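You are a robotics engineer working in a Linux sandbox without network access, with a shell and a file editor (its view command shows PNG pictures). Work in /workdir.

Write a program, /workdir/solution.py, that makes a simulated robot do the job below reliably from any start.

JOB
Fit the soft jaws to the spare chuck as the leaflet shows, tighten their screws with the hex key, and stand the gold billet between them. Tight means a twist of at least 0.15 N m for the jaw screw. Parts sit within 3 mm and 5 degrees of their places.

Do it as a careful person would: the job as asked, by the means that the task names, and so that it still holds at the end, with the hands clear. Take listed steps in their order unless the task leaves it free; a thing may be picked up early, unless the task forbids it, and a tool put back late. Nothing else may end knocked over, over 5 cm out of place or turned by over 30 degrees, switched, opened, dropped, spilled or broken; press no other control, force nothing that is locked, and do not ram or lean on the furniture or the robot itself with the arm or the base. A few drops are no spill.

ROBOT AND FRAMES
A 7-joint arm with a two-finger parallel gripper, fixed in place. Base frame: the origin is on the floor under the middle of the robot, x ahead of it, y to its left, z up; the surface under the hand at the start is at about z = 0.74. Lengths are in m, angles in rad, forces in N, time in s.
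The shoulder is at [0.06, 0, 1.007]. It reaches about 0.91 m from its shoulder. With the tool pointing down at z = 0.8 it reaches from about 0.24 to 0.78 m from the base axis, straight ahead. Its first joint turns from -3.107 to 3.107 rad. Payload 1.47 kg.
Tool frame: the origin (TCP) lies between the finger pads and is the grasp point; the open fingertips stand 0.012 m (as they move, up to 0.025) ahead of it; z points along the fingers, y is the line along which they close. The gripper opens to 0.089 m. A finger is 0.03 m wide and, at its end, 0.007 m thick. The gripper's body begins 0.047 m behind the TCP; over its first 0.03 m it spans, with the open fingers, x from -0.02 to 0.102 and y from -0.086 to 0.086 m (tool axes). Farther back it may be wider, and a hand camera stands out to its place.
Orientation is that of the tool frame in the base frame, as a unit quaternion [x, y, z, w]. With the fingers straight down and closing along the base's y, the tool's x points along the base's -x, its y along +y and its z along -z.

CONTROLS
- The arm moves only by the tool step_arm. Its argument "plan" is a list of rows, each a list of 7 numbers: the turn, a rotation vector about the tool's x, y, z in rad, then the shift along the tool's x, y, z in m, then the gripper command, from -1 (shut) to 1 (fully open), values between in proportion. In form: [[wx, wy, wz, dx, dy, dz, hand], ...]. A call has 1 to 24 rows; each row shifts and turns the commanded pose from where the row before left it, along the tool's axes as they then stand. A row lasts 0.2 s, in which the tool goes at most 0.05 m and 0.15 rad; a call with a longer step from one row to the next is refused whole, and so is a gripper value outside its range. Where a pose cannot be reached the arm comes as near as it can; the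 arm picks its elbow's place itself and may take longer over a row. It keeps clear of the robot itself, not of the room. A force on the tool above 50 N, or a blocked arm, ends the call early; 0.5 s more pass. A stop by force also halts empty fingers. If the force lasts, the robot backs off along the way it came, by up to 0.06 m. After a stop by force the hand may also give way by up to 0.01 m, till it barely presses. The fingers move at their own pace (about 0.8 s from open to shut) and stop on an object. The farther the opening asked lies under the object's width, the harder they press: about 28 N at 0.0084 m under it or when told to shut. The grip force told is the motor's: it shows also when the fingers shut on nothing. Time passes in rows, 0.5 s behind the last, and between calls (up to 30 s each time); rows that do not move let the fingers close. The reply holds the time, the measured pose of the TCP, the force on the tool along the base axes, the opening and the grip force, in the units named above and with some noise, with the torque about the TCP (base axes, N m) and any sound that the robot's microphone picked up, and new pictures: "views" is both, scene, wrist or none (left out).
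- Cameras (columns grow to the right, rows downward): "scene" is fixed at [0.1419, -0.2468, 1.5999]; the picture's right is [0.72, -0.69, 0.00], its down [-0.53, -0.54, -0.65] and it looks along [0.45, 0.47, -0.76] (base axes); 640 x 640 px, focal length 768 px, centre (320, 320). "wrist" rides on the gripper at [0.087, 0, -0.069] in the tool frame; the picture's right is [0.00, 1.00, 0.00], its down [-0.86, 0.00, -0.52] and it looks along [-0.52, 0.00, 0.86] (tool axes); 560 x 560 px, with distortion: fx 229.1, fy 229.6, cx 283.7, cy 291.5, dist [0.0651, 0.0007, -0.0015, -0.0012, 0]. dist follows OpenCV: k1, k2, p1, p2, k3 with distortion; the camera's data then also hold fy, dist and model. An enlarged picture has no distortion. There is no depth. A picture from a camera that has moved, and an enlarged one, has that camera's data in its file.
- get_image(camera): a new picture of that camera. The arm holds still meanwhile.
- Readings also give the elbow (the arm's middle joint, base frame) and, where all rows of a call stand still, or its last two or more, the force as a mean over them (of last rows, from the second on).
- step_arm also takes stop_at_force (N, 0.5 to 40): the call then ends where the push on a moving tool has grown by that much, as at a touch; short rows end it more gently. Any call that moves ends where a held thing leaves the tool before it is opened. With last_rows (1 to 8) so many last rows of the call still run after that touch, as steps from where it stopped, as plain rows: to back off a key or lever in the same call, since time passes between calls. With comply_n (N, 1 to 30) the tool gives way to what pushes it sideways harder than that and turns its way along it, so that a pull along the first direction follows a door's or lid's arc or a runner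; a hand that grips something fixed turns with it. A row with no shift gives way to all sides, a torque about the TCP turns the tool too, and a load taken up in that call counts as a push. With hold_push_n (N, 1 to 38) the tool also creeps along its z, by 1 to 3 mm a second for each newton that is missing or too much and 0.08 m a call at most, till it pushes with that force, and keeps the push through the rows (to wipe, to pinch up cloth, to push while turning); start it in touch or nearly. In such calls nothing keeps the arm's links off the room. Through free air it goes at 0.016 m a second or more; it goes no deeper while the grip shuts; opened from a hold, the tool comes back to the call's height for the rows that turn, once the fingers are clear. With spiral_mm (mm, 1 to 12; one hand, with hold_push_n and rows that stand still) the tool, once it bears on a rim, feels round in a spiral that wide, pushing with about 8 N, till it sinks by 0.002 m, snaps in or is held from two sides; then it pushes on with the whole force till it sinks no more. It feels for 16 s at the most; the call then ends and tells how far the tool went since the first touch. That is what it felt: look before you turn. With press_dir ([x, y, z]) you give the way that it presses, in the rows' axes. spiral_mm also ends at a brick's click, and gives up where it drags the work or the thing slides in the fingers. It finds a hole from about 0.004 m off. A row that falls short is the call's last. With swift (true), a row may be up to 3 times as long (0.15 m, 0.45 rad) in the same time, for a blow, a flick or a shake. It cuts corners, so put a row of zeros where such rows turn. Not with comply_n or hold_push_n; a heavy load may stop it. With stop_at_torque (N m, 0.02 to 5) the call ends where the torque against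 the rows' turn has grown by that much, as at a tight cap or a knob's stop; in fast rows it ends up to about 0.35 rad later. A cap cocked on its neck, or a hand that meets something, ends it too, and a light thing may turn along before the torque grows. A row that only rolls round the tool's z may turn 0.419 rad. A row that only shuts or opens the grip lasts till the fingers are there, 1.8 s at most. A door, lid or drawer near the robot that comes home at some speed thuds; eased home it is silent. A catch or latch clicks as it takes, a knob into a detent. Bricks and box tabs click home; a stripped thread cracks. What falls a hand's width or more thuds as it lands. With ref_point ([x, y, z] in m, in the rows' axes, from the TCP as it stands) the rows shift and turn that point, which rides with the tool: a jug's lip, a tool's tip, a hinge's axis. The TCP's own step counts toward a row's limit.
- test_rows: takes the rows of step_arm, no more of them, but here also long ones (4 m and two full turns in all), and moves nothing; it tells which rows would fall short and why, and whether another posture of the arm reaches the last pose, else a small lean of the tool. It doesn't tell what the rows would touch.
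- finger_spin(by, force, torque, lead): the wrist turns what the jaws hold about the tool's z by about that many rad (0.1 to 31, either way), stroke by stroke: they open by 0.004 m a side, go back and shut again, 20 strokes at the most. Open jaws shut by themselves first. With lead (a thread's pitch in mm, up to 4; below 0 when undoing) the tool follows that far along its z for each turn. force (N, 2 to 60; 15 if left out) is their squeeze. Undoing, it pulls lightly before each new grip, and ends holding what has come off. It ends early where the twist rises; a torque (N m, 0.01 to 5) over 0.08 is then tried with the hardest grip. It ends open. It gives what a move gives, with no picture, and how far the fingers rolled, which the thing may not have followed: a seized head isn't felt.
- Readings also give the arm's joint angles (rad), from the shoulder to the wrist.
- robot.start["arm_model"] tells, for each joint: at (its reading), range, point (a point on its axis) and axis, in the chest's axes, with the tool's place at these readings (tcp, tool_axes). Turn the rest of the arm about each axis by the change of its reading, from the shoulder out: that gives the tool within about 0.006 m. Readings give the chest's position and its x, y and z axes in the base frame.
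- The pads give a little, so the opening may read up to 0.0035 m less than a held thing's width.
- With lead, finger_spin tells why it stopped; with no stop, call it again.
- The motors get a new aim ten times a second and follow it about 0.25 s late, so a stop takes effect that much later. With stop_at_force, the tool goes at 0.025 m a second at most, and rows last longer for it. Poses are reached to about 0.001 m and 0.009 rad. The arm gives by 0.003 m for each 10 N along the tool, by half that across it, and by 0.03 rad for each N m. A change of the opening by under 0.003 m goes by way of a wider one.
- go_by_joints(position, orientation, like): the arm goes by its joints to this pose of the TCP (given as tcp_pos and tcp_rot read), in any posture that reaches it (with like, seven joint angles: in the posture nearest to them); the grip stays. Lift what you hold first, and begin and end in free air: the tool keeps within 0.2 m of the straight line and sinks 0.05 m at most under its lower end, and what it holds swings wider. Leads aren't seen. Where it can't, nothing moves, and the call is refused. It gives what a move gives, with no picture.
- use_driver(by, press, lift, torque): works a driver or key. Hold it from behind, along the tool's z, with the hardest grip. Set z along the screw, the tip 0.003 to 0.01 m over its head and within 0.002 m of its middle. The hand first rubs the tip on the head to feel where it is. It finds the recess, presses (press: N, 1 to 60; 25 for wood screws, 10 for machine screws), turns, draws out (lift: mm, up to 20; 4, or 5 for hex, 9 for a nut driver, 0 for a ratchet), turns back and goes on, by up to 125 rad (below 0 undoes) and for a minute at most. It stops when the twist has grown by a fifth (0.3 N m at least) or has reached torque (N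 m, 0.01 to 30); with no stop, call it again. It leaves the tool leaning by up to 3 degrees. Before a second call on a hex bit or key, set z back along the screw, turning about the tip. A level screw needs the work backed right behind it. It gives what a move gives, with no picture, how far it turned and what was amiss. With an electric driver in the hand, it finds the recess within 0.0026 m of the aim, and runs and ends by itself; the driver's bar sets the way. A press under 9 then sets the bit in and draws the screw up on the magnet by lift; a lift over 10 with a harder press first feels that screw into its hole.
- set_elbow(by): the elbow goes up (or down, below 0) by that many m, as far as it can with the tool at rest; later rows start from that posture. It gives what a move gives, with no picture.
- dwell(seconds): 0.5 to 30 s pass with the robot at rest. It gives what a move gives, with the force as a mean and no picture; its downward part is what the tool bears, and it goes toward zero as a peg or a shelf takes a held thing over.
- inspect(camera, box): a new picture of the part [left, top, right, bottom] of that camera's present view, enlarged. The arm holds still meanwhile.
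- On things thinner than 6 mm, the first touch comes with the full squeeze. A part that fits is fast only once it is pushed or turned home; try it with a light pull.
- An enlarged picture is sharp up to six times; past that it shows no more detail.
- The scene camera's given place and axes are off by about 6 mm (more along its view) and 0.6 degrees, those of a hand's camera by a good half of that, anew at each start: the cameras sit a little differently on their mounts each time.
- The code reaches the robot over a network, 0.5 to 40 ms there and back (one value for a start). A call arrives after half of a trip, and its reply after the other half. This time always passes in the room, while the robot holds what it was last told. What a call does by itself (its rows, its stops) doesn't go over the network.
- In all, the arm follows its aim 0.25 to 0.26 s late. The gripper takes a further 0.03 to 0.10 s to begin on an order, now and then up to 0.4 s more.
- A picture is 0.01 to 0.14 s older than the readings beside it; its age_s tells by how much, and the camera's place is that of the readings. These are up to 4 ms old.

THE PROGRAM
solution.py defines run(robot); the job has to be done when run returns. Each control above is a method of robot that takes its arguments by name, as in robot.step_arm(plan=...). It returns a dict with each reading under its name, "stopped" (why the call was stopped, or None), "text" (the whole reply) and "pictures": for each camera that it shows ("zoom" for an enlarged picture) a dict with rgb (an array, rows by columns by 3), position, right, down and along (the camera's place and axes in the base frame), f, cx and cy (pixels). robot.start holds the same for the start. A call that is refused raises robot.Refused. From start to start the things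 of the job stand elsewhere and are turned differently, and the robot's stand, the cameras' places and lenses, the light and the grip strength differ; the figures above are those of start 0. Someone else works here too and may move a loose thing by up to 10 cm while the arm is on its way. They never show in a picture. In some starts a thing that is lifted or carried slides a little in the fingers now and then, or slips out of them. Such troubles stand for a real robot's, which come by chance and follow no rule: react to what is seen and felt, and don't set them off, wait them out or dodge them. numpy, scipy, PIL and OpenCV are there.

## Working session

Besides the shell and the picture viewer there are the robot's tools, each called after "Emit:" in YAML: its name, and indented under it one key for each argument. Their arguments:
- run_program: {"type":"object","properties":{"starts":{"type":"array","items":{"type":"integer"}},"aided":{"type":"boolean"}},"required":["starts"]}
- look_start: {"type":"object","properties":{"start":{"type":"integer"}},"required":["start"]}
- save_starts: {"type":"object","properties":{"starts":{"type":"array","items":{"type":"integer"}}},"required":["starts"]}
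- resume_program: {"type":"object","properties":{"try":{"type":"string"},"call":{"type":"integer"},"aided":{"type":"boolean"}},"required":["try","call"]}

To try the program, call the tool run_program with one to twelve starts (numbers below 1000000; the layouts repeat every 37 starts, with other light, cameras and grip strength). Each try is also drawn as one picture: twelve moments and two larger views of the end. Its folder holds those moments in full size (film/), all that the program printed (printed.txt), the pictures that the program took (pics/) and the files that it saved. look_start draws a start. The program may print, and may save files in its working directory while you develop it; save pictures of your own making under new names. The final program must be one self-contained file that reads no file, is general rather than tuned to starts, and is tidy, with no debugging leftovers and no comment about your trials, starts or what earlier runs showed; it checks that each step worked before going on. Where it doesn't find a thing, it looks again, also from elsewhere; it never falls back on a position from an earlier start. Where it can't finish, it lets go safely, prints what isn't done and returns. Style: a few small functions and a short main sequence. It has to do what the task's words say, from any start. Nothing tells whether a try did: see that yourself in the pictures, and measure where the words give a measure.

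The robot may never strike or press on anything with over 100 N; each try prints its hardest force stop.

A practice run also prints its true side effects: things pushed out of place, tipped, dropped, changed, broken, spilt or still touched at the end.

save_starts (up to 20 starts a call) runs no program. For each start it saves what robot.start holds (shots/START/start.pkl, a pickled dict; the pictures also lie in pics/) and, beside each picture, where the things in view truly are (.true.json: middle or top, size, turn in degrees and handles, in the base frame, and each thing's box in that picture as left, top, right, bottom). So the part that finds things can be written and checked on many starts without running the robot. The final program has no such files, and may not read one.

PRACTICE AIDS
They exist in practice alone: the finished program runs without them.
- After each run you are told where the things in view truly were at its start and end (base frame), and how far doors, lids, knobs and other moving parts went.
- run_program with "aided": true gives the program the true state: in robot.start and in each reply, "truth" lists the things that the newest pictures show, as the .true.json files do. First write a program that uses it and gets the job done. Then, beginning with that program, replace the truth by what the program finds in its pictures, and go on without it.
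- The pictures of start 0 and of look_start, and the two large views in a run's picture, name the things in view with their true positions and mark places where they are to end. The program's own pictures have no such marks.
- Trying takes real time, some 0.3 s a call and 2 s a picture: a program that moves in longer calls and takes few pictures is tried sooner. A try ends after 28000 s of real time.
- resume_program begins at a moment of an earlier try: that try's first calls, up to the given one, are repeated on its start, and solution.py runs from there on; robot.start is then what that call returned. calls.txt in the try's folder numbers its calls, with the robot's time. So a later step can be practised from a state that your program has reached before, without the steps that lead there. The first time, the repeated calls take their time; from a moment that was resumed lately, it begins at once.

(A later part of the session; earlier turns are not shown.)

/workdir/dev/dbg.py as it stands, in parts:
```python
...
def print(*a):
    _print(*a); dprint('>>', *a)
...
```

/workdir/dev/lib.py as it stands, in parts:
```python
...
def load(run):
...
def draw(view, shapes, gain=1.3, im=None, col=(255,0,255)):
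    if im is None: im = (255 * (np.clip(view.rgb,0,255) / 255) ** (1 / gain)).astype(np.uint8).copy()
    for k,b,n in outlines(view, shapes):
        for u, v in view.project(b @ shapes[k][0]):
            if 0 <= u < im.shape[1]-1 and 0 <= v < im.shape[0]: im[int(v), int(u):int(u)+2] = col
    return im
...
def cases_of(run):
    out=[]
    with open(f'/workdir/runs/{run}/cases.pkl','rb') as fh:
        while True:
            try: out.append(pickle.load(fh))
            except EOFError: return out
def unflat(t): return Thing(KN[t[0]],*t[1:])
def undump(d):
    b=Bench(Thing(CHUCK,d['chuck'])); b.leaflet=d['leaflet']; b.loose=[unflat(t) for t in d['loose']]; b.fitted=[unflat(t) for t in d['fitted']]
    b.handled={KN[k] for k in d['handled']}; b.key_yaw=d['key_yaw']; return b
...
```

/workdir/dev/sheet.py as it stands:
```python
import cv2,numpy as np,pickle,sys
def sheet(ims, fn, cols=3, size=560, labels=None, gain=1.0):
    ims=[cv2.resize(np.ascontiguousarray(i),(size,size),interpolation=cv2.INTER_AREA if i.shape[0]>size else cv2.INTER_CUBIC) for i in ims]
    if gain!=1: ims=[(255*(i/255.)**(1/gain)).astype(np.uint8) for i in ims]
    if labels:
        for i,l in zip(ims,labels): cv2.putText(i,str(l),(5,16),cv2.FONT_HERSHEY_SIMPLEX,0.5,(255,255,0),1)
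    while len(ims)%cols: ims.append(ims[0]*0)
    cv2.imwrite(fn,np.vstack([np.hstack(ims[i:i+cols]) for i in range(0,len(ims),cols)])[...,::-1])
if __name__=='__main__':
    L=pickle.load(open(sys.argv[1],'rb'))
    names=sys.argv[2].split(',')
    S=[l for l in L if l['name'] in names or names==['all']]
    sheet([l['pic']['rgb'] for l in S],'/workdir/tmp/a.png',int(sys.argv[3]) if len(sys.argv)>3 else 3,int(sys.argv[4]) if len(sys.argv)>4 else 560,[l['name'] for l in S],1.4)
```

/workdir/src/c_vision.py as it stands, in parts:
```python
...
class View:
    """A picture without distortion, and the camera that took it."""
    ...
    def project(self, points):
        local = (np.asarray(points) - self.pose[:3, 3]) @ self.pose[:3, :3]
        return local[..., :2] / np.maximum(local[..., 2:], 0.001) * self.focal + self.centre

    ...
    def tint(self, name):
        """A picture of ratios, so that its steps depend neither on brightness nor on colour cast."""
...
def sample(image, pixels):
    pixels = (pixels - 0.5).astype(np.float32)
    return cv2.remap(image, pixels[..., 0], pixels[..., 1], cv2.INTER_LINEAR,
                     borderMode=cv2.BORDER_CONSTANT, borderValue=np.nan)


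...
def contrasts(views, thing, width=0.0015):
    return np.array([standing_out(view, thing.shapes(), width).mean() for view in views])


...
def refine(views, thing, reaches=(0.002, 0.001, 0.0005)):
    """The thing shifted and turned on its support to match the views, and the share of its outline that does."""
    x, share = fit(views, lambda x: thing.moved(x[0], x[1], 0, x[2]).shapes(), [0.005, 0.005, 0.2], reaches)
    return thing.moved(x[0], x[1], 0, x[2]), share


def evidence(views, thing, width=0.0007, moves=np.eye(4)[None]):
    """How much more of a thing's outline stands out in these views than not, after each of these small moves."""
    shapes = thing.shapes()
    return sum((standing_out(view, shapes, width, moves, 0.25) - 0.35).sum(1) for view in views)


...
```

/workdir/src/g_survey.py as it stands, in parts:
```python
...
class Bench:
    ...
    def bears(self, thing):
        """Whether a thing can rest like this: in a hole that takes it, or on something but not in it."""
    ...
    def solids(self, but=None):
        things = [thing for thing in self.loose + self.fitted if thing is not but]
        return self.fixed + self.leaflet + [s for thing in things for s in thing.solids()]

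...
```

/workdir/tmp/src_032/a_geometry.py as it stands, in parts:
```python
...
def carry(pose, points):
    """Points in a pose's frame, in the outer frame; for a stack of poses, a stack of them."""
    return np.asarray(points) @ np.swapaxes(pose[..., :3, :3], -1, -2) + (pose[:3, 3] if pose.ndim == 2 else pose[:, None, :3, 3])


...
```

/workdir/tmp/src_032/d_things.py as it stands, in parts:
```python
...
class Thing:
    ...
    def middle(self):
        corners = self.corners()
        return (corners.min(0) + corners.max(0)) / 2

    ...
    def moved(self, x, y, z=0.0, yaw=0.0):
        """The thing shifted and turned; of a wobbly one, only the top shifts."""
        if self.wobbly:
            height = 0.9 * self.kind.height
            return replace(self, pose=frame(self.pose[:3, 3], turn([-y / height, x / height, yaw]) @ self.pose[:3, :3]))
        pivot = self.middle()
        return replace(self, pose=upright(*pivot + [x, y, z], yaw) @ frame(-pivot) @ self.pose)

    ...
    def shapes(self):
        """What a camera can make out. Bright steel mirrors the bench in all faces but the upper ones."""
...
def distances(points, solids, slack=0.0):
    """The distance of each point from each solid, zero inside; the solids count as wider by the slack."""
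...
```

```bash
cd /workdir; for s in 7 33; do echo == $s; dev/lg2 035_start$s 0 9999 125 | grep -v "grip gap.*tilt [0-9]$\|>> injected\|'heard'" | sed 's/ p \[.*//' | head -36; done
```

```text
== 7
78 t130 spiral [-0.7 0.6 -0.2] F [1.2, -1.1, -0.1]
101 INJECT key 15 25 [-61 2 34]
130 t204 ex key [-72 19 9] up [0 0 1] -> [0 0 1] [0.98 1 ] err [-0.2 0.3 -0.3 -0.6]
160 t240 spiral [-0.4 -0.3 0.1] F [-0.6, 0.1, 0.1]
231 t319 grip gap 30.0/30 tilt 10
250 t345 spiral [-1.6 -0.3 0.3] F [0.2, -0.8, 1.5]
271 t376 grip gap 30.1/30 tilt 45
304 INJECT jaw at rest
334 t487 ex soft jaw [136 -372 -33] up [-1 0 0] -> [0 -1 0] [0 0.13] err [-340.3 -105 41.4 -21.4]
347 t522 ex soft jaw [105 -228 -33] up [-1 0 0] -> [-1 0 0] [0.5 -0 ] err [-248.8 -61.8 -50.9 74.8]
360 t570 ex soft jaw [-59 -104 -38] up [0 0 1] -> [-1 0 0] [0.46 -0 ] err [-120.2 113.5 -48.9 89.9]
374 t611 ex soft jaw [-81 -116 -13] up [-1 0 0] -> [-1 0 0] [0.52 0.04] err [-151.9 50.5 -61.9 -30.1]
386 t646 traced [22 17 59] up [0 -0.02 1 ] 0.54 err [0.9 0.7 -0.8 0.5]
435 INJECT screw 9 14 [-20 35 60]
465 t772 ex screw [-20 35 34] up [0 0 1] -> [0 0 1] [0.48 0.58] err [28.5 23.2 68.5 0 ]
476 t794 ex screw [142 -115 -27] up [-1 0 0] -> [-1 0 0.07] [0.47 0.35] err [-139.2 -125.2 -5.9 0 ]
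488 t822 ex screw [-10 58 51] up [-1 0 0] -> [-0.86 -0.42 -0.29] [0.39 0.48] err [43.7 8.5 50.5 0 ]
502 t848 ex screw [9 -5 7] up [-1 0 0] -> [-1 0 0.07] [0.58 0.26] err [-28 1.2 84.1 0 ]
516 t875 ex screw [-15 -68 21] up [-1 0 0] -> [-0.86 -0.46 0.22] [0.68 0.33] err [-76.3 17.9 73.6 0 ]
560 t976 ex screw [40 -0 34] up [0 0 1] -> [0 0 1] [0.35 0.59] err [-6.6 -37.1 68.5 0 ]
573 t1001 ex screw [-20 35 34] up [0 0 1] -> [0 0 1] [0.49 0.58] err [28.4 23.2 68.5 0 ]
587 t1029 ex screw [-20 -35 34] up [0 0 1] -> [0 0 1] [0.44 0.57] err [-40.1 22.2 68.5 0 ]
599 t1051 ex screw [-1 31 7] up [-1 0 0] -> [-1 0 0.07] [0.51 0.61] err [14.8 13.6 68.1 0 ]
610 t1074 ex screw [-10 58 51] up [-1 0 0] -> [-0.82 -0.17 0.55] [0.47 0.47] err [41.4 8.9 76 0 ]
624 t1102 ex screw [5 -5 27] up [-1 0 0] -> [-1 0 0.07] [-0.17 0.68] err [-4.2 -22.5 60.4 0 ]
636 t1126 ex screw [30 18 51] up [-1 0 0] -> [0 0 1] [0.33 0.51] err [-6.7 -37.1 68.5 0 ]
>> no loose screw is to be seen
733 t1259 ex screw [-20 -35 34] up [0 0 1] -> [0 0 1] [0.48 0.55] err [-69.1 0.2 -0.5 0 ]
747 t1284 ex screw [-15 -66 21] up [-1 0 0] -> [-1 0 0.07] [0.79 -0.31] err [-63.5 54.4 -14.9 0 ]
765 t1314 ex screw [-145 -216 -39] up [0 0 1] -> [0 0 1] [0.28 0.28] err [-219.4 149.1 -3.8 0 ]
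777 t1336 ex screw [-1 -6 7] up [-1 0 0] -> [-0.59 -0.8 -0.13] [0.51 0.63] err [-16.4 -14.2 13.2 0 ]
789 t1360 ex screw [-3 40 62] up [-1 0 0] -> [-1 0 0.07] [0.39 0.64] err [-6.4 -6.1 26.1 0 ]
834 t1451 ex screw [-20 -35 34] up [0 0 1] -> [0 0 1] [0.44 0.59] err [-69.3 0.3 -0.5 0 ]
846 t1473 ex screw [-3 29 7] up [-1 0 0] -> [-1 0 0.07] [0.49 0.59] err [-14.4 -8.2 -0.9 0 ]
858 t1496 ex screw [-15 -66 21] up [-1 0 0] -> [-1 0 0.07] [0.46 0.17] err [-45.2 36.5 15.1 0 ]
871 t1521 ex screw [9 32 64] up [-1 0 0] -> [-1 0 0.07] [0.37 0.52] err [-17.4 -25 -14.9 0 ]
== 33
70 t127 spiral [-0.5 0.2 -0 ] F [0.4, 0.1, 0.4]
>> the held thing left the tool
116 t199 ex key [-110 62 -57] up [0 0 1] -> [0 0 1] [0.95 0.96] err [0.2 -0.3 -0.1 0.3]
151 INJECT key 16 26 [-51 54 34]
181 t300 ex key [-74 19 6] up [0 1 0] -> [0 1 0] [1 0.99] err [0.3 -0.1 -0.1 -0.2]
>> the key did not come up
261 t=403.5 the held thing left the tool
293 t454 ex key [-216 178 -57] up [0 0 1] -> [0 0 1] [0.98 1 ] err [-0.2 -0.8 -0.1 0.3]
367 t543 grip gap 29.9/30 tilt 10
374 t558 spiral [-0.5 -0.8 -0.3] F [0.3, -0.3, 0.5]
392 t580 grip gap 29.6/30 tilt 10
395 INJECT jaw at rest
427 t658 ex soft jaw [12 -227 -51] up [0 -1 0] -> [0 -1 0] [0.84 0.99] err [-0.9 -0.7 -0.4 -0.6]
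436 t693 grip gap 67.3/67 tilt 40
489 INJECT screw 8 12 [-20 35 60]
518 t812 ex screw [-20 35 34] up [0 0 1] -> [0 0 1] [0.45 0.57] err [19.3 41.4 28.7 0 ]
532 t840 ex screw [-20 -35 34] up [0 0 1] -> [0 0 1] [0.44 0.42] err [20.2 -29.2 28.7 0 ]
546 t870 ex screw [-86 -190 -59] up [-1 0 0] -> [-0.48 -0.87 0.08] [0.62 0.73] err [24.5 22.5 -8.2 0 ]
559 t895 ex screw [-41 -7 7] up [-1 0 0] -> [-1 0 0.07] [0.63 0.57] err [-0 -0.7 0.5 0 ]
573 t923 ex screw [-40 -7 21] up [-1 0 0] -> [-1 0 0.07] [0.63 0.61] err [0.1 -0.5 0.3 0 ]
585 t948 ex screw [-10 56 51] up [-1 0 0] -> [0 0 1] [0.55 0.41] err [19 40.5 28.7 0 ]
635 t1037 dragged [50 0 0] [49 -0 -27] tilt 20
648 t1057 ex screw [-62 -177 -46] up [-1 -0 0] -> [-0.89 -0.46 -0.01] [0.61 0.71] err [-51.8 -167.8 -41.8 0 ]
653 t1084 see screw moved [-0.4 5.8] 1.3 share 0.55 err [-51.7 -161.9 -41.8 0 ]
>> the fingers did not close on the screw
690 t1143 ex screw [-20 -35 34] up [0 0 1] -> [0 0 1] [0.45 0.54] err [20.3 -28.3 28.7 0 ]
704 t1171 ex screw [-88 -187 -59] up [-1 0 0] -> [-0.99 0.1 0.09] [0.61 0.71] err [-49.7 -168.7 -51.9 0 ]
718 t1199 ex screw [-117 -106 -59] up [-1 0 0] -> [-1 0 0.07] [0.76 0.66] err [-68.9 -113.1 -37.7 0 ]
732 t1224 ex screw [-42 -7 7] up [-1 0 0] -> [-1 0 0.07] [0.61 0.58] err [0.1 -0.6 0.3 0 ]
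746 t1250 ex screw [-105 -118 -39] up [0 0 1] -> [-0.96 0.28 -0.09] [0.75 0.6 ] err [-69.5 -109.4 -48.3 0 ]
754 t1274 see screw moved [4.6 -6.3] 0.6 share 0.35 err [-64.1 -119.3 -37.7 0 ]
>> the screw is not where it should be
784 t1327 ex screw [-20 -35 34] up [0 0 1] -> [0 0 1] [0.44 0.54] err [20.2 -28.2 28.7 0 ]
798 t1354 ex screw [-87 -189 -59] up [-1 0 0] -> [-0.94 0.32 0.1 ] [0.65 0.71] err [-49.9 -167.5 -51.7 0 ]
812 t1380 ex screw [-117 -106 -59] up [-1 0 0] -> [-1 0 0.07] [0.71 0.67] err [-71.2 -97.1 -65.7 0 ]
826 t1406 ex screw [-106 -110 -39] up [0 0 1] -> [-1 0 0.07] [0.71 0.58] err [-72.2 -97.7 -65.7 0 ]
```

```bash
cd /workdir/dev; cat > /tmp/t3.py <<'E'
import sys; sys.path.insert(0,'/workdir/dev')
from lib import *
ims=[]
for a in sys.argv[1:]:
  r,ns=a.split(':'); L=load(r)
  for n in map(int,ns.split(',')):
    c=[c for c in cases_of(r) if c[0]=='examine' and L[c[1][-1]]['n']==n][0]
    views=[View(L[i]['pic'],c[-1]) for i in c[1]]; th=unflat(c[3])
    ims+=[draw(v,th.shapes()) for v in views]
sheet(ims,'../tmp/a.png',4,300)
E
python3 /tmp/t3.py 035_start33:546,573,718,746 035_start31:639,665
```

```text
(no output)
```

View /workdir/tmp/a.png

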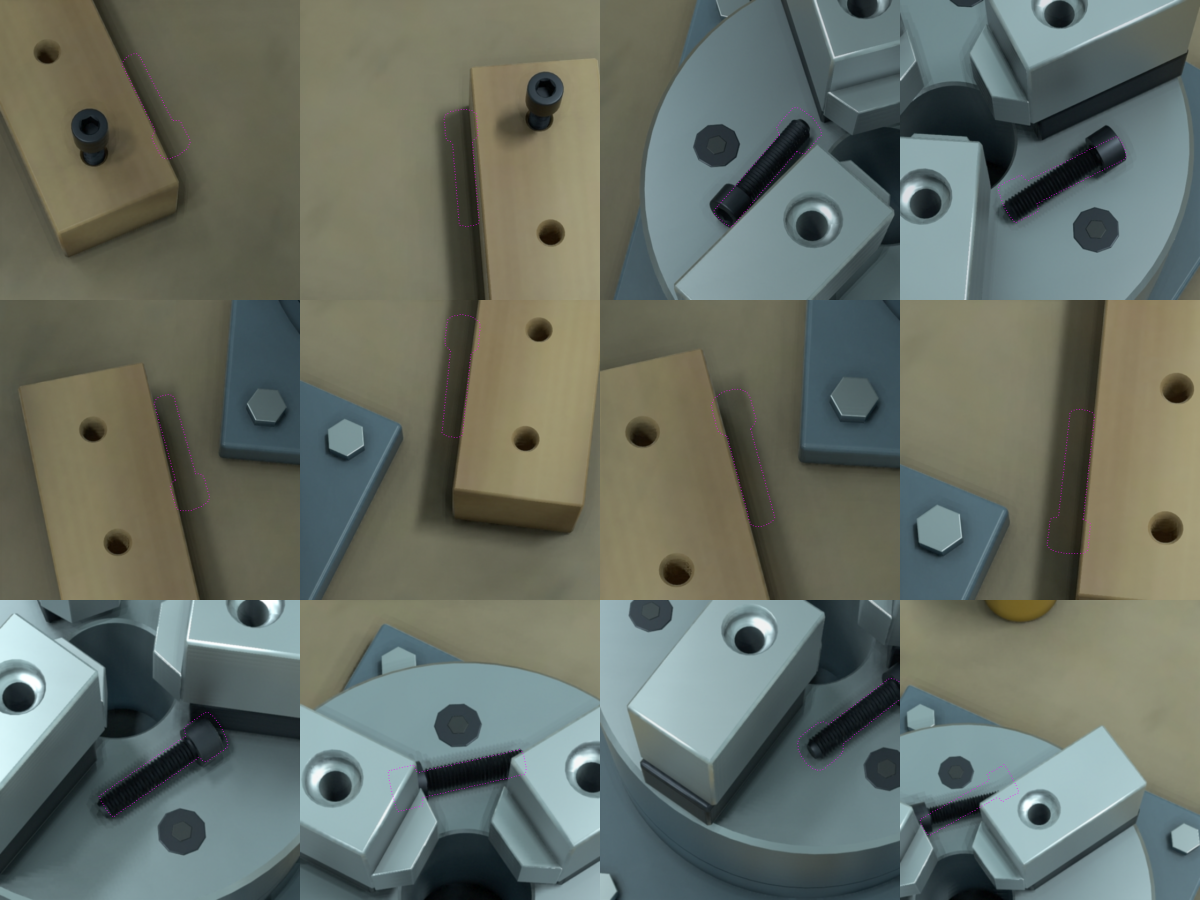

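```bash
cd /workdir/dev; cat > /tmp/t4.py <<'E'
import sys; sys.path.insert(0,'/workdir/dev')
from lib import *
import os
rows=[]
for r in sorted(os.listdir('/workdir/runs')):
    if r<'028' or not os.path.exists(f'/workdir/runs/{r}/cases.pkl'): continue
    C=[c for c in cases_of(r) if c[0]=='examine' and c[2][0]=='screw']
    if not C: continue
    L=load(r); seen=[]
    for c in C:
        th=unflat(c[3])
        if th.sunk or any(norm(p-th.middle())<0.006 for p in seen): continue
        seen.append(th.middle())
        views=[View(L[i]['pic'],c[-1]) for i in c[1]]
        T=[t for i in c[1] for t in L[i]['truth'] if t['name']=='jaw screw']
        e=min([norm(carry(th.pose,[0,0,.0215])-t['centre']) for t in T] or [1])*1000
        con=contrasts(views,th).mean()
        if con<0.55 and e>4: continue
        d=[]
        for v in views:
            l=-v.tint('dark'); ins=np.nanmedian(sample(l,v.project(carry(th.pose,[[0,0,z] for z in np.arange(.004,.034,.002)]))[None]))
            d.append((np.nanpercentile(l,50)-ins,np.nanpercentile(l,75)-ins))
        rows.append((e<4,r,L[c[1][-1]]['n'],con,np.ravel(np.array(d).T)))
for real in (True,False):
    R=[x for x in rows if x[0]==real and len(x[4])==4]; print('real' if real else 'junk',len(R))
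    for x in sorted(R,key=lambda x:(1 if real else -1)*x[4][:2].mean())[:14]: print('  ',x[1],x[2],f'{x[3]:.2f}',x[4])
r='035_start33'; L=load(r); c=[c for c in cases_of(r) if c[0]=='examine' and L[c[1][-1]]['n']==573][0]
b=undump(c[-2]); views=[View(L[i]['pic'],c[-1]) for i in c[1]]; th=unflat(c[3])
for t in (th,th.moved(0,0,0,np.pi)):
    t=refine(views,t,(0.003,0.0015,0.0007))[0]; print(b.bears(t),contrasts(views,t),evidence(views,t),distances(carry(t.pose,[0,0,.039]),b.solids()).min())
E
python3 /tmp/t4.py 2>&1 | grep -v Warn
```

```text
real 24
   032_start19 395 0.77 [0.89 1.22 0.96 1.32]
   032_start19 409 0.90 [1.37 0.79 1.45 0.87]
   028_start4 618 0.91 [1.8  0.51 1.91 0.59]
   030_start9 510 0.75 [1.46 0.86 1.65 1.19]
   035_start29 759 0.98 [1.56 0.81 1.57 0.85]
   031_start3 141 0.96 [0.84 1.58 0.9  1.62]
   030_start5 524 0.92 [1.32 1.18 1.43 1.26]
   030_start4 254 0.75 [1.37 1.25 1.66 1.56]
   030_start3 91 0.53 [1.37 1.27 1.55 1.36]
   032_start16 366 0.95 [1.03 1.63 1.1  1.67]
   035_start35 426 0.65 [1.04 1.66 1.15 1.74]
   030_start8 217 0.60 [1.54 1.18 1.6  1.22]
   032_start16 348 0.76 [0.96 1.77 1.1  1.82]
   030_start4 374 0.90 [1.58 1.16 1.72 1.37]
junk 42
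   028_start3 376 0.78 [1.56 1.66 1.64 1.71]
   028_start17 737 0.92 [1.41 1.65 1.5  1.69]
   028_start17 1195 0.70 [1.67 1.31 1.84 1.51]
   035_start31 665 0.73 [1.12 1.77 1.62 1.9 ]
   028_start17 1187 0.61 [1.03 1.42 1.23 1.59]
   032_start19 276 0.60 [1.35 0.94 1.49 1.04]
   032_start19 381 0.78 [0.78 1.18 0.84 1.3 ]
   028_start3 401 0.71 [1.35 0.57 1.58 0.79]
   030_start4 226 0.57 [0.56 1.24 0.86 1.52]
   028_start3 409 0.57 [0.11 1.61 0.4  1.67]
   035_start7 777 0.57 [0.24 1.39 0.54 1.62]
   030_start9 468 0.57 [0.91 0.68 1.43 0.79]
   035_start33 746 0.68 [0.63 0.92 0.73 0.97]
   035_start33 1089 0.65 [0.63 0.92 0.73 0.97]
True [0.63 0.61] [36.03] 0.006666916720936722
False [0.87 0.97] [78.61] 0.0
```

```bash
cd /workdir; wc -l src/*.py; cat dev/build.sh; cat src/g_survey.py
```

```text
   81 src/a_geometry.py
  191 src/b_arm.py
  177 src/c_vision.py
  159 src/d_things.py
   55 src/e_edges.py
   80 src/f_find.py
  263 src/g_survey.py
  231 src/h_plan.py
  204 src/i_handle.py
  137 src/j_job.py
 1578 total
#!/bin/bash
cd /workdir
cat src/[a-z]_*.py dev/dbg.py "${1:-dev/exp.py}" > solution.py && python3 -m py_compile solution.py
# ---------------------------------------------------------------- the bench

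class Bench:
    """What is known of the bench. The chuck's x axis points away from the robot, towards the leaflet."""

    def __init__(self, chuck):
        away = bearing_of(chuck.pose[:3, 3])
        self.chuck = max((chuck.pose @ upright(yaw=k * 2 * np.pi / 3) for k in range(3)),
                         key=lambda pose: np.cos(heading(pose) - away))
        self.table = self.chuck[2, 3] + TABLE
        self.loose, self.fitted, self.tight, self.leaflet, self.snags = [], [], [], [], []
        self.handled, self.origin, self.key_yaw = set(), None, None
        self.fixed = [solid(self.chuck @ frame([0, 0, TABLE - 0.5]), [2, 2, 0.5]),
                      solid(self.chuck @ frame([0, 0, TABLE]), [0.091, 0.104, 0.013]),
                      *[solid(self.chuck @ frame([x, y, TABLE]), [0.008, 0.008, 0.020], rounded=True)
                        for x in (-0.076, 0.076) for y in (-0.088, 0.088)],
                      solid(self.chuck @ frame([0, 0, TABLE]), [0.085, 0.085, -TABLE], rounded=True),
                      *Thing(CHUCK, self.chuck).solids()]

    def places(self, kind):
        """The places on the chuck that still lack a thing of this kind."""
        if kind not in PLACES:
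            return []
        out, foot, sunk = PLACES[kind]
        places = [Thing(kind, self.chuck @ upright(yaw=k * 2 * np.pi / 3) @ frame([out, 0, foot]), sunk)
                  for k in range(STOCK[kind])]
        return [place for place in places
                if not any(thing.kind is kind and apart(thing.pose, place.pose)[0] < 0.02 for thing in self.fitted)]

    def missing(self, kind):
        return STOCK[kind] - sum(thing.kind is kind for thing in self.loose + self.fitted)

    def nearest(self, kind):
        """The loose things of a kind, the nearest first; while one lies on the chuck, the others wait."""
        things = [thing for thing in self.loose if thing.kind is kind]
        if not things:
            raise Retry(f"no loose {kind.name} is to be seen")
        on_chuck = [thing for thing in things if thing.middle()[2] > self.chuck[2, 3]]
        return sorted(on_chuck or things, key=lambda thing: norm(thing.middle() - SHOULDER))

    def holes(self, kind):
        """The floors of the holes in the stand of this kind."""
        return [carry(stand.pose, [x, 0, HOLE_FLOOR]) for stand in self.loose if stand.kind is kind for x in kind.holes]

    def stand_of(self, thing):
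        """The stand in which a thing is, or None."""
        stands = [stand for stand in self.loose if stand.kind.holes and thing.sunk]
        return next((stand for stand in stands if distances(thing.pose[:3, 3], stand.solids()).min() == 0), None)

    def bears(self, thing):
        """Whether a thing can rest like this: in a hole that takes it, or on something but not in it."""
        if thing.sunk:
            stand = self.stand_of(thing)
            return thing.pose[2, 3] > self.chuck[2, 3] or bool(stand and stand.kind is thing.kind.stand)
        skin, core = carry(thing.pose, thing.kind.skin), carry(thing.pose, thing.kind.parts[0][0].mean(0))
        others = self.fixed if thing.kind.holes else self.solids()
        return distances(skin, others).min() < 0.005 and distances(core, others).min() > 0

    def levels(self, thing):
        """The heights of the supports round a thing."""
        around = [thing.middle() + [x, y, 0] for x, y in product((-0.015, 0, 0.015), repeat=2)]
        plumbs = np.array([[[x, y, self.table + z] for z in np.arange(0.13, -0.001, -0.001)] for x, y, _ in around])
        inside = distances(plumbs, self.solids()).min(2) < 0.0002
        return np.unique(plumbs[0, inside.argmax(1), 2])

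    def solids(self, but=None):
        things = [thing for thing in self.loose + self.fitted if thing is not but]
        return self.fixed + self.leaflet + [s for thing in things for s in thing.solids()]

    def rivals(self, kind):
        """The known loose things whose room a thing of this kind cannot share."""
        return [thing for thing in self.loose if not (thing.sunk if kind.holes else thing.kind.holes)]

    def clearance(self, poses, points, margins, but=None, slack=0.0):
        """For each tool pose, how much room these points of the hand have to spare, up to 0.03 m."""
        solids, placed = self.solids(but), carry(poses, points)
        reach = norm(placed - placed.mean(0), axis=2).max(0) + margins + 0.03
        near = distances(placed.mean(0), solids, slack) < reach[:, None]
        solids = solids[:1] + [solids[k] for k in np.flatnonzero(near.any(0))]
        room = distances(placed[:, near.any(1)], solids, slack).min(2) - margins[near.any(1)]
        return room.min(1, initial=0.03)

    def ground(self, view, pixel, kind):
        """The height of the support that a pixel shows; None if it shows the leaflet or a rival of this kind."""
        ray = np.linspace(view.point_at(pixel, self.table + 0.26), view.point_at(pixel, self.table - 0.0005), 261)
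        rivals = [s for thing in self.rivals(kind) for s in thing.solids()]
        if distances(ray[:210 if kind in self.handled else None], self.leaflet).min() < 0.002:
            return None
        if rivals and distances(ray, rivals).min() < 0.002:
            return None
        supports = self.fixed + [s for thing in self.fitted for s in thing.solids()]
        return ray[np.argmax(distances(ray, supports).min(1) == 0), 2] + 0.0005


def find_leaflet(bench, views):
    """The leaflet's leaning face as an obstacle."""
    guess = Thing(LEAFLET, bench.chuck @ frame([0.15, 0, TABLE]))
    found = search(views[1:2], [guess.moved(0, 0, 0, yaw) for yaw in np.arange(-0.5, 0.5, 0.04)], 0.17, 0.006)
    found, _ = refine(views, found, (0.008, 0.003))
    return solid(found.pose @ screwed(rotation=[0, 0.558, 0]) @ frame([0.08, 0, 0.156]), [0.082, 0.213, 0.158])


def glow(view, kind, table):
    """How much the tint of this kind stands out round each pixel, at about its size, and that size in pixels."""
    corners, tint = kind.parts[0]
    size = np.sqrt(np.prod(np.sort(np.ptp(corners, axis=0))[1:])) / view.grain(view.point_at(view.centre, table))
    image = np.nan_to_num(view.tint(tint) - np.nanmedian(view.tint(tint)))
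    image = np.clip(image, 0, 0.4) if kind.holes else image
    return cv2.GaussianBlur(image, (0, 0), 0.35 * size) - cv2.GaussianBlur(image, (0, 0), 1.0 * size), size


def blobs(image, size):
    """The peaks of a glow, the highest first."""
    peaks = np.argwhere((image == cv2.dilate(image, np.ones((int(size) | 1,) * 2))) & (image > 0.05))
    return [peak[::-1] + 0.5 for peak in sorted(peaks, key=lambda peak: -image[tuple(peak)])]


def sightings(bench, views, kind):
    """View, pixel and height of the support for each blob of this kind; a fallen thing may lie higher than it seems."""
    glows = [glow(view, kind, bench.table) for view in views]
    for view, own in zip(views, glows):
        grounds = [(pixel, bench.ground(view, pixel, kind)) for pixel in blobs(*own)]
        for pixel, z in [(pixel, z) for pixel, z in grounds if z and ways_to_lie(bench, kind, z)][:8]:
            yield view, pixel, z
            ray = np.linspace(view.point_at(pixel, z), view.point_at(pixel, bench.chuck[2, 3] + 0.17), 100)
            agreed = sum(np.nan_to_num(sample(image, other.project(ray)[None])[0]) for other, (image, _) in zip(views, glows))
            level = ray[agreed.argmax(), 2] - np.ptp(kind.parts[0][0], axis=0).min() / 2
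            if kind in bench.handled and level > z + 0.015 and agreed.max() > 1.3 * agreed[0]:
                yield view, pixel, level


def guesses(bench, views, kind, pixel, ground):
    """For each way that a thing of this kind may lie on this ground, its best match near a pixel of the first view."""
    for rotation in ways_to_lie(bench, kind, ground):
        thing, slender = resting(kind, [0, 0, ground], rotation), kind is SCREW and any(rotation)
        mark = thing.middle() if slender else thing.shapes()[0][0].mean(0)
        thing = Thing(kind, frame(-mark) @ thing.pose, thing.sunk)
        size = 1.3 * kind.height if slender else np.ptp(kind.parts[0][0], axis=0).max()
        turns = 1 if any(rotation) and kind is not KEY else kind.turns
        turned = [replace(thing, pose=upright(*views[0].point_at(pixel, mark[2]), yaw) @ thing.pose)
                  for yaw in (np.arange(0, 2 * np.pi / turns, 0.17) if turns else [0])]
        found = search(views, turned, 0.36 * size, min(0.06 * size, 0.002 if slender else 1))
        yield from [found, found.moved(0, 0, 0, np.pi)] if slender else [found]


def ways_to_lie(bench, kind, ground):
    standing = [(0, 0, 0)] if ground < bench.table + 0.002 or (kind in bench.handled and not kind.stand) else []
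    return standing + list(kind.falls if kind in bench.handled else ())


def shows(views, thing, allowance=0.0):
    return contrasts(views, thing).max() + allowance > (0.8 if thing.kind is SCREW else 0.42 if thing.kind.holes else 0.62)


def spot(bench, views, kind):
    """The things of this kind in these views that lie clear of all things known so far, the clearest first.

    Of a kind that may have fallen, poor matches count too.
    """
    rough = [(view, guess) for view, pixel, z in sightings(bench, views, kind) for guess in guesses(bench, [view], kind, pixel, z)]
    rough.sort(key=lambda pair: -contrasts(pair[:1], pair[1], 0.003)[0])
    matches = [refine([view], guess, (0.003, 0.0015))[0] for view, guess in rough[:32]]
    things = []
    for thing in sorted(matches, key=lambda thing: -np.maximum(contrasts(views, thing) - 0.3, 0).sum()):
        taken = [s for other in bench.rivals(kind) + bench.fitted + things for s in other.solids()]
        free = not taken or distances(thing.middle(), taken).min() > 0.005
        if free and (shows(views, thing, 0.3) if kind in bench.handled else shows(views, thing) and bench.bears(thing)):
            things.append(thing)
    return things


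def close_views(arm, bench, thing):
    """Close pictures of a thing from two sides, with a free line of sight as far as there is one."""
    def hidden(pose):
        eye = carry(pose, arm.camera[:3, 3])
        return distances(np.linspace(eye, middle + 0.1 * (eye - middle), 50), bench.solids()).min() < 0.004

    middle, views = thing.middle(), []
    for side in (1, -1):
        poses = [arm.viewpoint(middle, pointing_down(bearing_of(middle) + side * twist, tilt), distance)
                 for twist, tilt in ((1.4, 0.7), (0.8, 0.7), (2.0, 0.6), (1.4, 0.45), (0.4, 0.8), (0.5, 1.0), (0.7, -0.2))
                 for distance in (0.24, 0.32)]
        if visit(arm, bench, np.array(sorted(poses, key=hidden))):
            views.append(arm.look_at(thing.corners(), max(0.025, 0.45 * thing.kind.height)))
    return views


def make_out(bench, views, stray):
    """How a stray thing lies: in a place on the chuck, flat on a support or, if that matches clearly better, leaning."""
    kind, ground = stray.kind, bench.table if stray.sunk else stray.corners()[:, 2].min()
    mark = stray.shapes()[0][0].mean(0) if kind is not SCREW or stray.sunk else stray.middle()
    options = [guess for view in views for guess in guesses(bench, [view], kind, view.project(mark), ground)]
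    for level in bench.levels(stray):
        options += guesses(bench, views, kind, views[0].project(mark + [0, 0, level - ground]), level)
    options += [place for place in bench.places(kind) if norm(place.middle() - stray.middle()) < 0.03]
    options = [refine(views, option, (0.003, 0.0015, 0.0007))[0] for option in options]
    leaning = tumble(views, options)
    leaning = leaning.moved(0, 0, max(bench.table - leaning.corners()[:, 2].min(), 0))
    return max(filter(bench.bears, options + [leaning]), default=None,
               key=lambda thing: evidence(views, thing)[0] * (0.75 if thing is leaning else 1))


def track_down(arm, bench, kind, strays):
    """Look closely at these strays, one by one, till all things of their kind are known again."""
    def note(thing):
        places = [place for place in bench.places(kind) if sits(thing, place)]
        bench.fitted += places
        bench.loose += [] if places else [thing]

    doubtful = {}
    for stray in strays:
        views = bench.missing(kind) and close_views(arm, bench, stray)
        thing = views and make_out(bench, views, stray)
        if views: DEBUG("examine", arm, stray, thing, views, bench)
        clarity = contrasts(views, thing).mean() if thing else 0
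        if clarity > 0.72:
            note(thing.plain())
        elif clarity > 0.6:
            doubtful[clarity] = thing.plain()
    views = kind is JAW and bench.missing(kind) and close_views(arm, bench, Thing(CHUCK, raised(bench.chuck, 0.03)))
    thing, aligned = trace_jaw(bench, views) if views else (None, 0)
    if views: DEBUG("traced", arm, thing, aligned, views, bench)
    if aligned > 0.45:
        note(thing)
    if doubtful and bench.missing(kind):
        note(doubtful[max(doubtful)])


def sits(thing, place):
    """Whether a thing is in a place, within 3 mm and 5 degrees."""
    turns = thing.kind.turns
    error = inv(place.pose) @ thing.pose
    return norm(error[:3, 3]) < 0.003 and error[2, 2] > np.cos(0.087) and np.cos(turns * heading(error)) >= np.cos(turns * 0.087)


def overviews(arm, bench, places):
    """Pictures from high over these places of the bench."""
    for x, y in places:
        point = carry(bench.chuck, [x, y, TABLE])
        ways = [(heading(bench.chuck), 0.35), *[(bearing_of(point), tilt) for tilt in (0.6, 0.85, 0, -0.3)]]
        if visit(arm, bench, np.array([arm.viewpoint(point, pointing_down(*way), 0.42) for way in ways])):
            yield arm.photograph([114, 5, 454, 345])


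def survey(arm, bench):
    """Check the known things and find the others; where one stays missing, look from further places."""
    views = []
    for places in ([(0, 0.24), (0, 0), (0.1, -0.28), (-0.06, -0.26)],
                   [(0.1, -0.4), (-0.2, -0.42), (-0.22, 0), (-0.2, 0.42), (0.1, 0.38), (0.13, 0.05)]):
        views += overviews(arm, bench, places)
        bench.leaflet = bench.leaflet or [find_leaflet(bench, views)]
        DEBUG("survey", arm, bench, views)
        bench.loose = [thing for thing in bench.loose if not thing.kind.holes and shows(views, thing)]
        for kind in filter(bench.missing, sorted(STOCK, key=lambda kind: kind in bench.handled)):
            if kind in bench.handled:
                dropped_in = [place for place in bench.places(kind) if shows(views, place, 0.1)]
                track_down(arm, bench, kind, dropped_in + spot(bench, views, kind)[:4])
            else:
                bench.loose += spot(bench, views, kind)[:bench.missing(kind)]
        if not any(map(bench.missing, STOCK)):
            return
```

```bash
cd /workdir; cat src/f_find.py; cat /tmp/t4.py
```

```text
# ---------------------------------------------------------------- finding the chuck

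def spot_chuck(view, height):
    """Where the chuck's pattern of dark jaws matches a picture best, and how well."""
    grid = np.stack(np.meshgrid(*[np.arange(-0.9, 0.9, 0.002)] * 2, [height]), -1)[:, :, 0] + SHOULDER * [1, 1, 0]
    plan = sample(view.tint("dark"), view.project(grid))
    plan = np.nan_to_num(plan, nan=np.nanmedian(plan))
    x, y = np.meshgrid(*[np.arange(-30, 31) * 0.002] * 2)
    found = []
    for yaw in np.radians(np.arange(0, 120, 6)):
        dark = np.hypot(x, y) < 0.019
        for a in yaw + np.radians([0, 120, 240]):
            u, v = x * np.cos(a) + y * np.sin(a), y * np.cos(a) - x * np.sin(a)
            dark |= (u > 0.026) & (np.abs(v) < 0.015) | (np.hypot(u + 0.058, v) < 0.0075)
        match = cv2.matchTemplate(plan, cv2.GaussianBlur(dark.astype(np.float32), (0, 0), 1.2), cv2.TM_CCOEFF_NORMED)
        _, score, _, (column, row) = cv2.minMaxLoc(match)
        found.append((score, upright(*grid[row + 30, column + 30], yaw)))
    return max(found, key=lambda f: f[0])


def calibrate(views, chuck):
    """The chuck and the error of the camera's mount that fit these views together, and how well they do."""
    def mount_at(x):
        return screwed(x[:3], x[3:6])

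    def misses(x):
        for view in views:
            view.pose = view.told @ mount_at(x)
        corners = chuck.moved(*x[6:]).corners()[::8]
        return np.r_[np.ravel([view.project(corners) for view in views]) - np.ravel(seen), 5 * x / spread]

    spread = np.array([0.004] * 3 + [0.006] * 3 + [0.01] * 3 + [0.1])
    seen = [view.project(search([view], [chuck], 0.02, 0.002).corners()[::8]) for view in views]
    rough = least_squares(misses, np.zeros(10), x_scale=spread).x
    misses(rough)
    x, share = fit(views, lambda x: chuck.moved(*(rough + x)[6:]).shapes(), spread,
                   (0.003, 0.002, 0.001, 0.0005), lambda x: mount_at(rough + x))
    return chuck.moved(*(rough + x)[6:]), mount_at(rough + x), share


def study_chuck(arm, chuck):
    """Look at the chuck from several sides, and measure it and the camera's mount."""
    views = []
    for twist, tilt, distance, aside in ((0, 0.3, 0.3, 0), (-1.6, 0.2, 0.19, 0.08), (-1.6, 0.7, 0.19, 0),
                                         (-1.6, 0.1, 0.19, -0.06), (1.6, 0.1, 0.19, 0.06), (1.6, 0.7, 0.19, 0),
                                         (1.6, 0.2, 0.19, -0.08)):
        middle = chuck.pose[:3, 3]
        goal = arm.viewpoint(middle, pointing_down(bearing_of(middle) + twist, tilt), distance) @ frame([0, aside, 0])
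        arm.follow(sweep([arm.polar(), to_polar(goal[None])[0]]))
        views.append(arm.look_at(chuck.corners(), 0.01 if views else 0.04))
        if len(views) == 1:
            chuck = search(views, [chuck.moved(0, 0, 0, yaw) for yaw in np.arange(-0.15, 0.16, 0.03)], 0.03, 0.002)
    chuck, arm.mount, share = calibrate(views, chuck)
    return chuck, share


def tidy_posture(arm, bearing):
    """Draw the hand in, high over the bench, and bring the arm into its plain elbow-up posture."""
    now = arm.polar()
    arm.follow(sweep([now, np.array([now[0], 0.42, 1.1, now[3], 0, 0]), np.array([bearing, 0.42, 1.1, 0, 0, 0])]))
    if abs(arm.joints[2]) > 0.5 or arm.askew():
        with suppress(arm.robot.Refused):
            arm.act("go_by_joints", position=arm.reply["tcp_pos"], orientation=arm.reply["tcp_rot"],
                    like=[float(bearing), -0.2, 0, 1.8, 0, 1.4, 0])


def find_chuck(arm):
    """The chuck, measured closely, or None. If the arm hides it from the scene camera, the arm moves aside."""
    picture = arm.robot.start["pictures"]["scene"]
    for aside in (1.0, -1.0, 0.0, -2.0, 0.0):
        score, pose = spot_chuck(View(picture), NOMINAL_FACE + 0.006)
        if score > 0.65:
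            tidy_posture(arm, bearing_of(pose[:3, 3]))
            chuck, share = study_chuck(arm, Thing(CHUCK, raised(pose, -0.006)))
            if share > 0.55:
                return chuck
        tidy_posture(arm, aside)
        picture = arm.robot.get_image(camera="scene")["pictures"]["scene"]


import sys; sys.path.insert(0,'/workdir/dev')
from lib import *
import os
rows=[]
for r in sorted(os.listdir('/workdir/runs')):
    if r<'028' or not os.path.exists(f'/workdir/runs/{r}/cases.pkl'): continue
    C=[c for c in cases_of(r) if c[0]=='examine' and c[2][0]=='screw']
    if not C: continue
    L=load(r); seen=[]
    for c in C:
        th=unflat(c[3])
        if th.sunk or any(norm(p-th.middle())<0.006 for p in seen): continue
        seen.append(th.middle())
        views=[View(L[i]['pic'],c[-1]) for i in c[1]]
        T=[t for i in c[1] for t in L[i]['truth'] if t['name']=='jaw screw']
        e=min([norm(carry(th.pose,[0,0,.0215])-t['centre']) for t in T] or [1])*1000
        con=contrasts(views,th).mean()
        if con<0.55 and e>4: continue
        d=[]
        for v in views:
            l=-v.tint('dark'); ins=np.nanmedian(sample(l,v.project(carry(th.pose,[[0,0,z] for z in np.arange(.004,.034,.002)]))[None]))
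            d.append((np.nanpercentile(l,50)-ins,np.nanpercentile(l,75)-ins))
        rows.append((e<4,r,L[c[1][-1]]['n'],con,np.ravel(np.array(d).T)))
for real in (True,False):
    R=[x for x in rows if x[0]==real and len(x[4])==4]; print('real' if real else 'junk',len(R))
    for x in sorted(R,key=lambda x:(1 if real else -1)*x[4][:2].mean())[:14]: print('  ',x[1],x[2],f'{x[3]:.2f}',x[4])
r='035_start33'; L=load(r); c=[c for c in cases_of(r) if c[0]=='examine' and L[c[1][-1]]['n']==573][0]
b=undump(c[-2]); views=[View(L[i]['pic'],c[-1]) for i in c[1]]; th=unflat(c[3])
for t in (th,th.moved(0,0,0,np.pi)):
    t=refine(views,t,(0.003,0.0015,0.0007))[0]; print(b.bears(t),contrasts(views,t),evidence(views,t),distances(carry(t.pose,[0,0,.039]),b.solids()).min())
```

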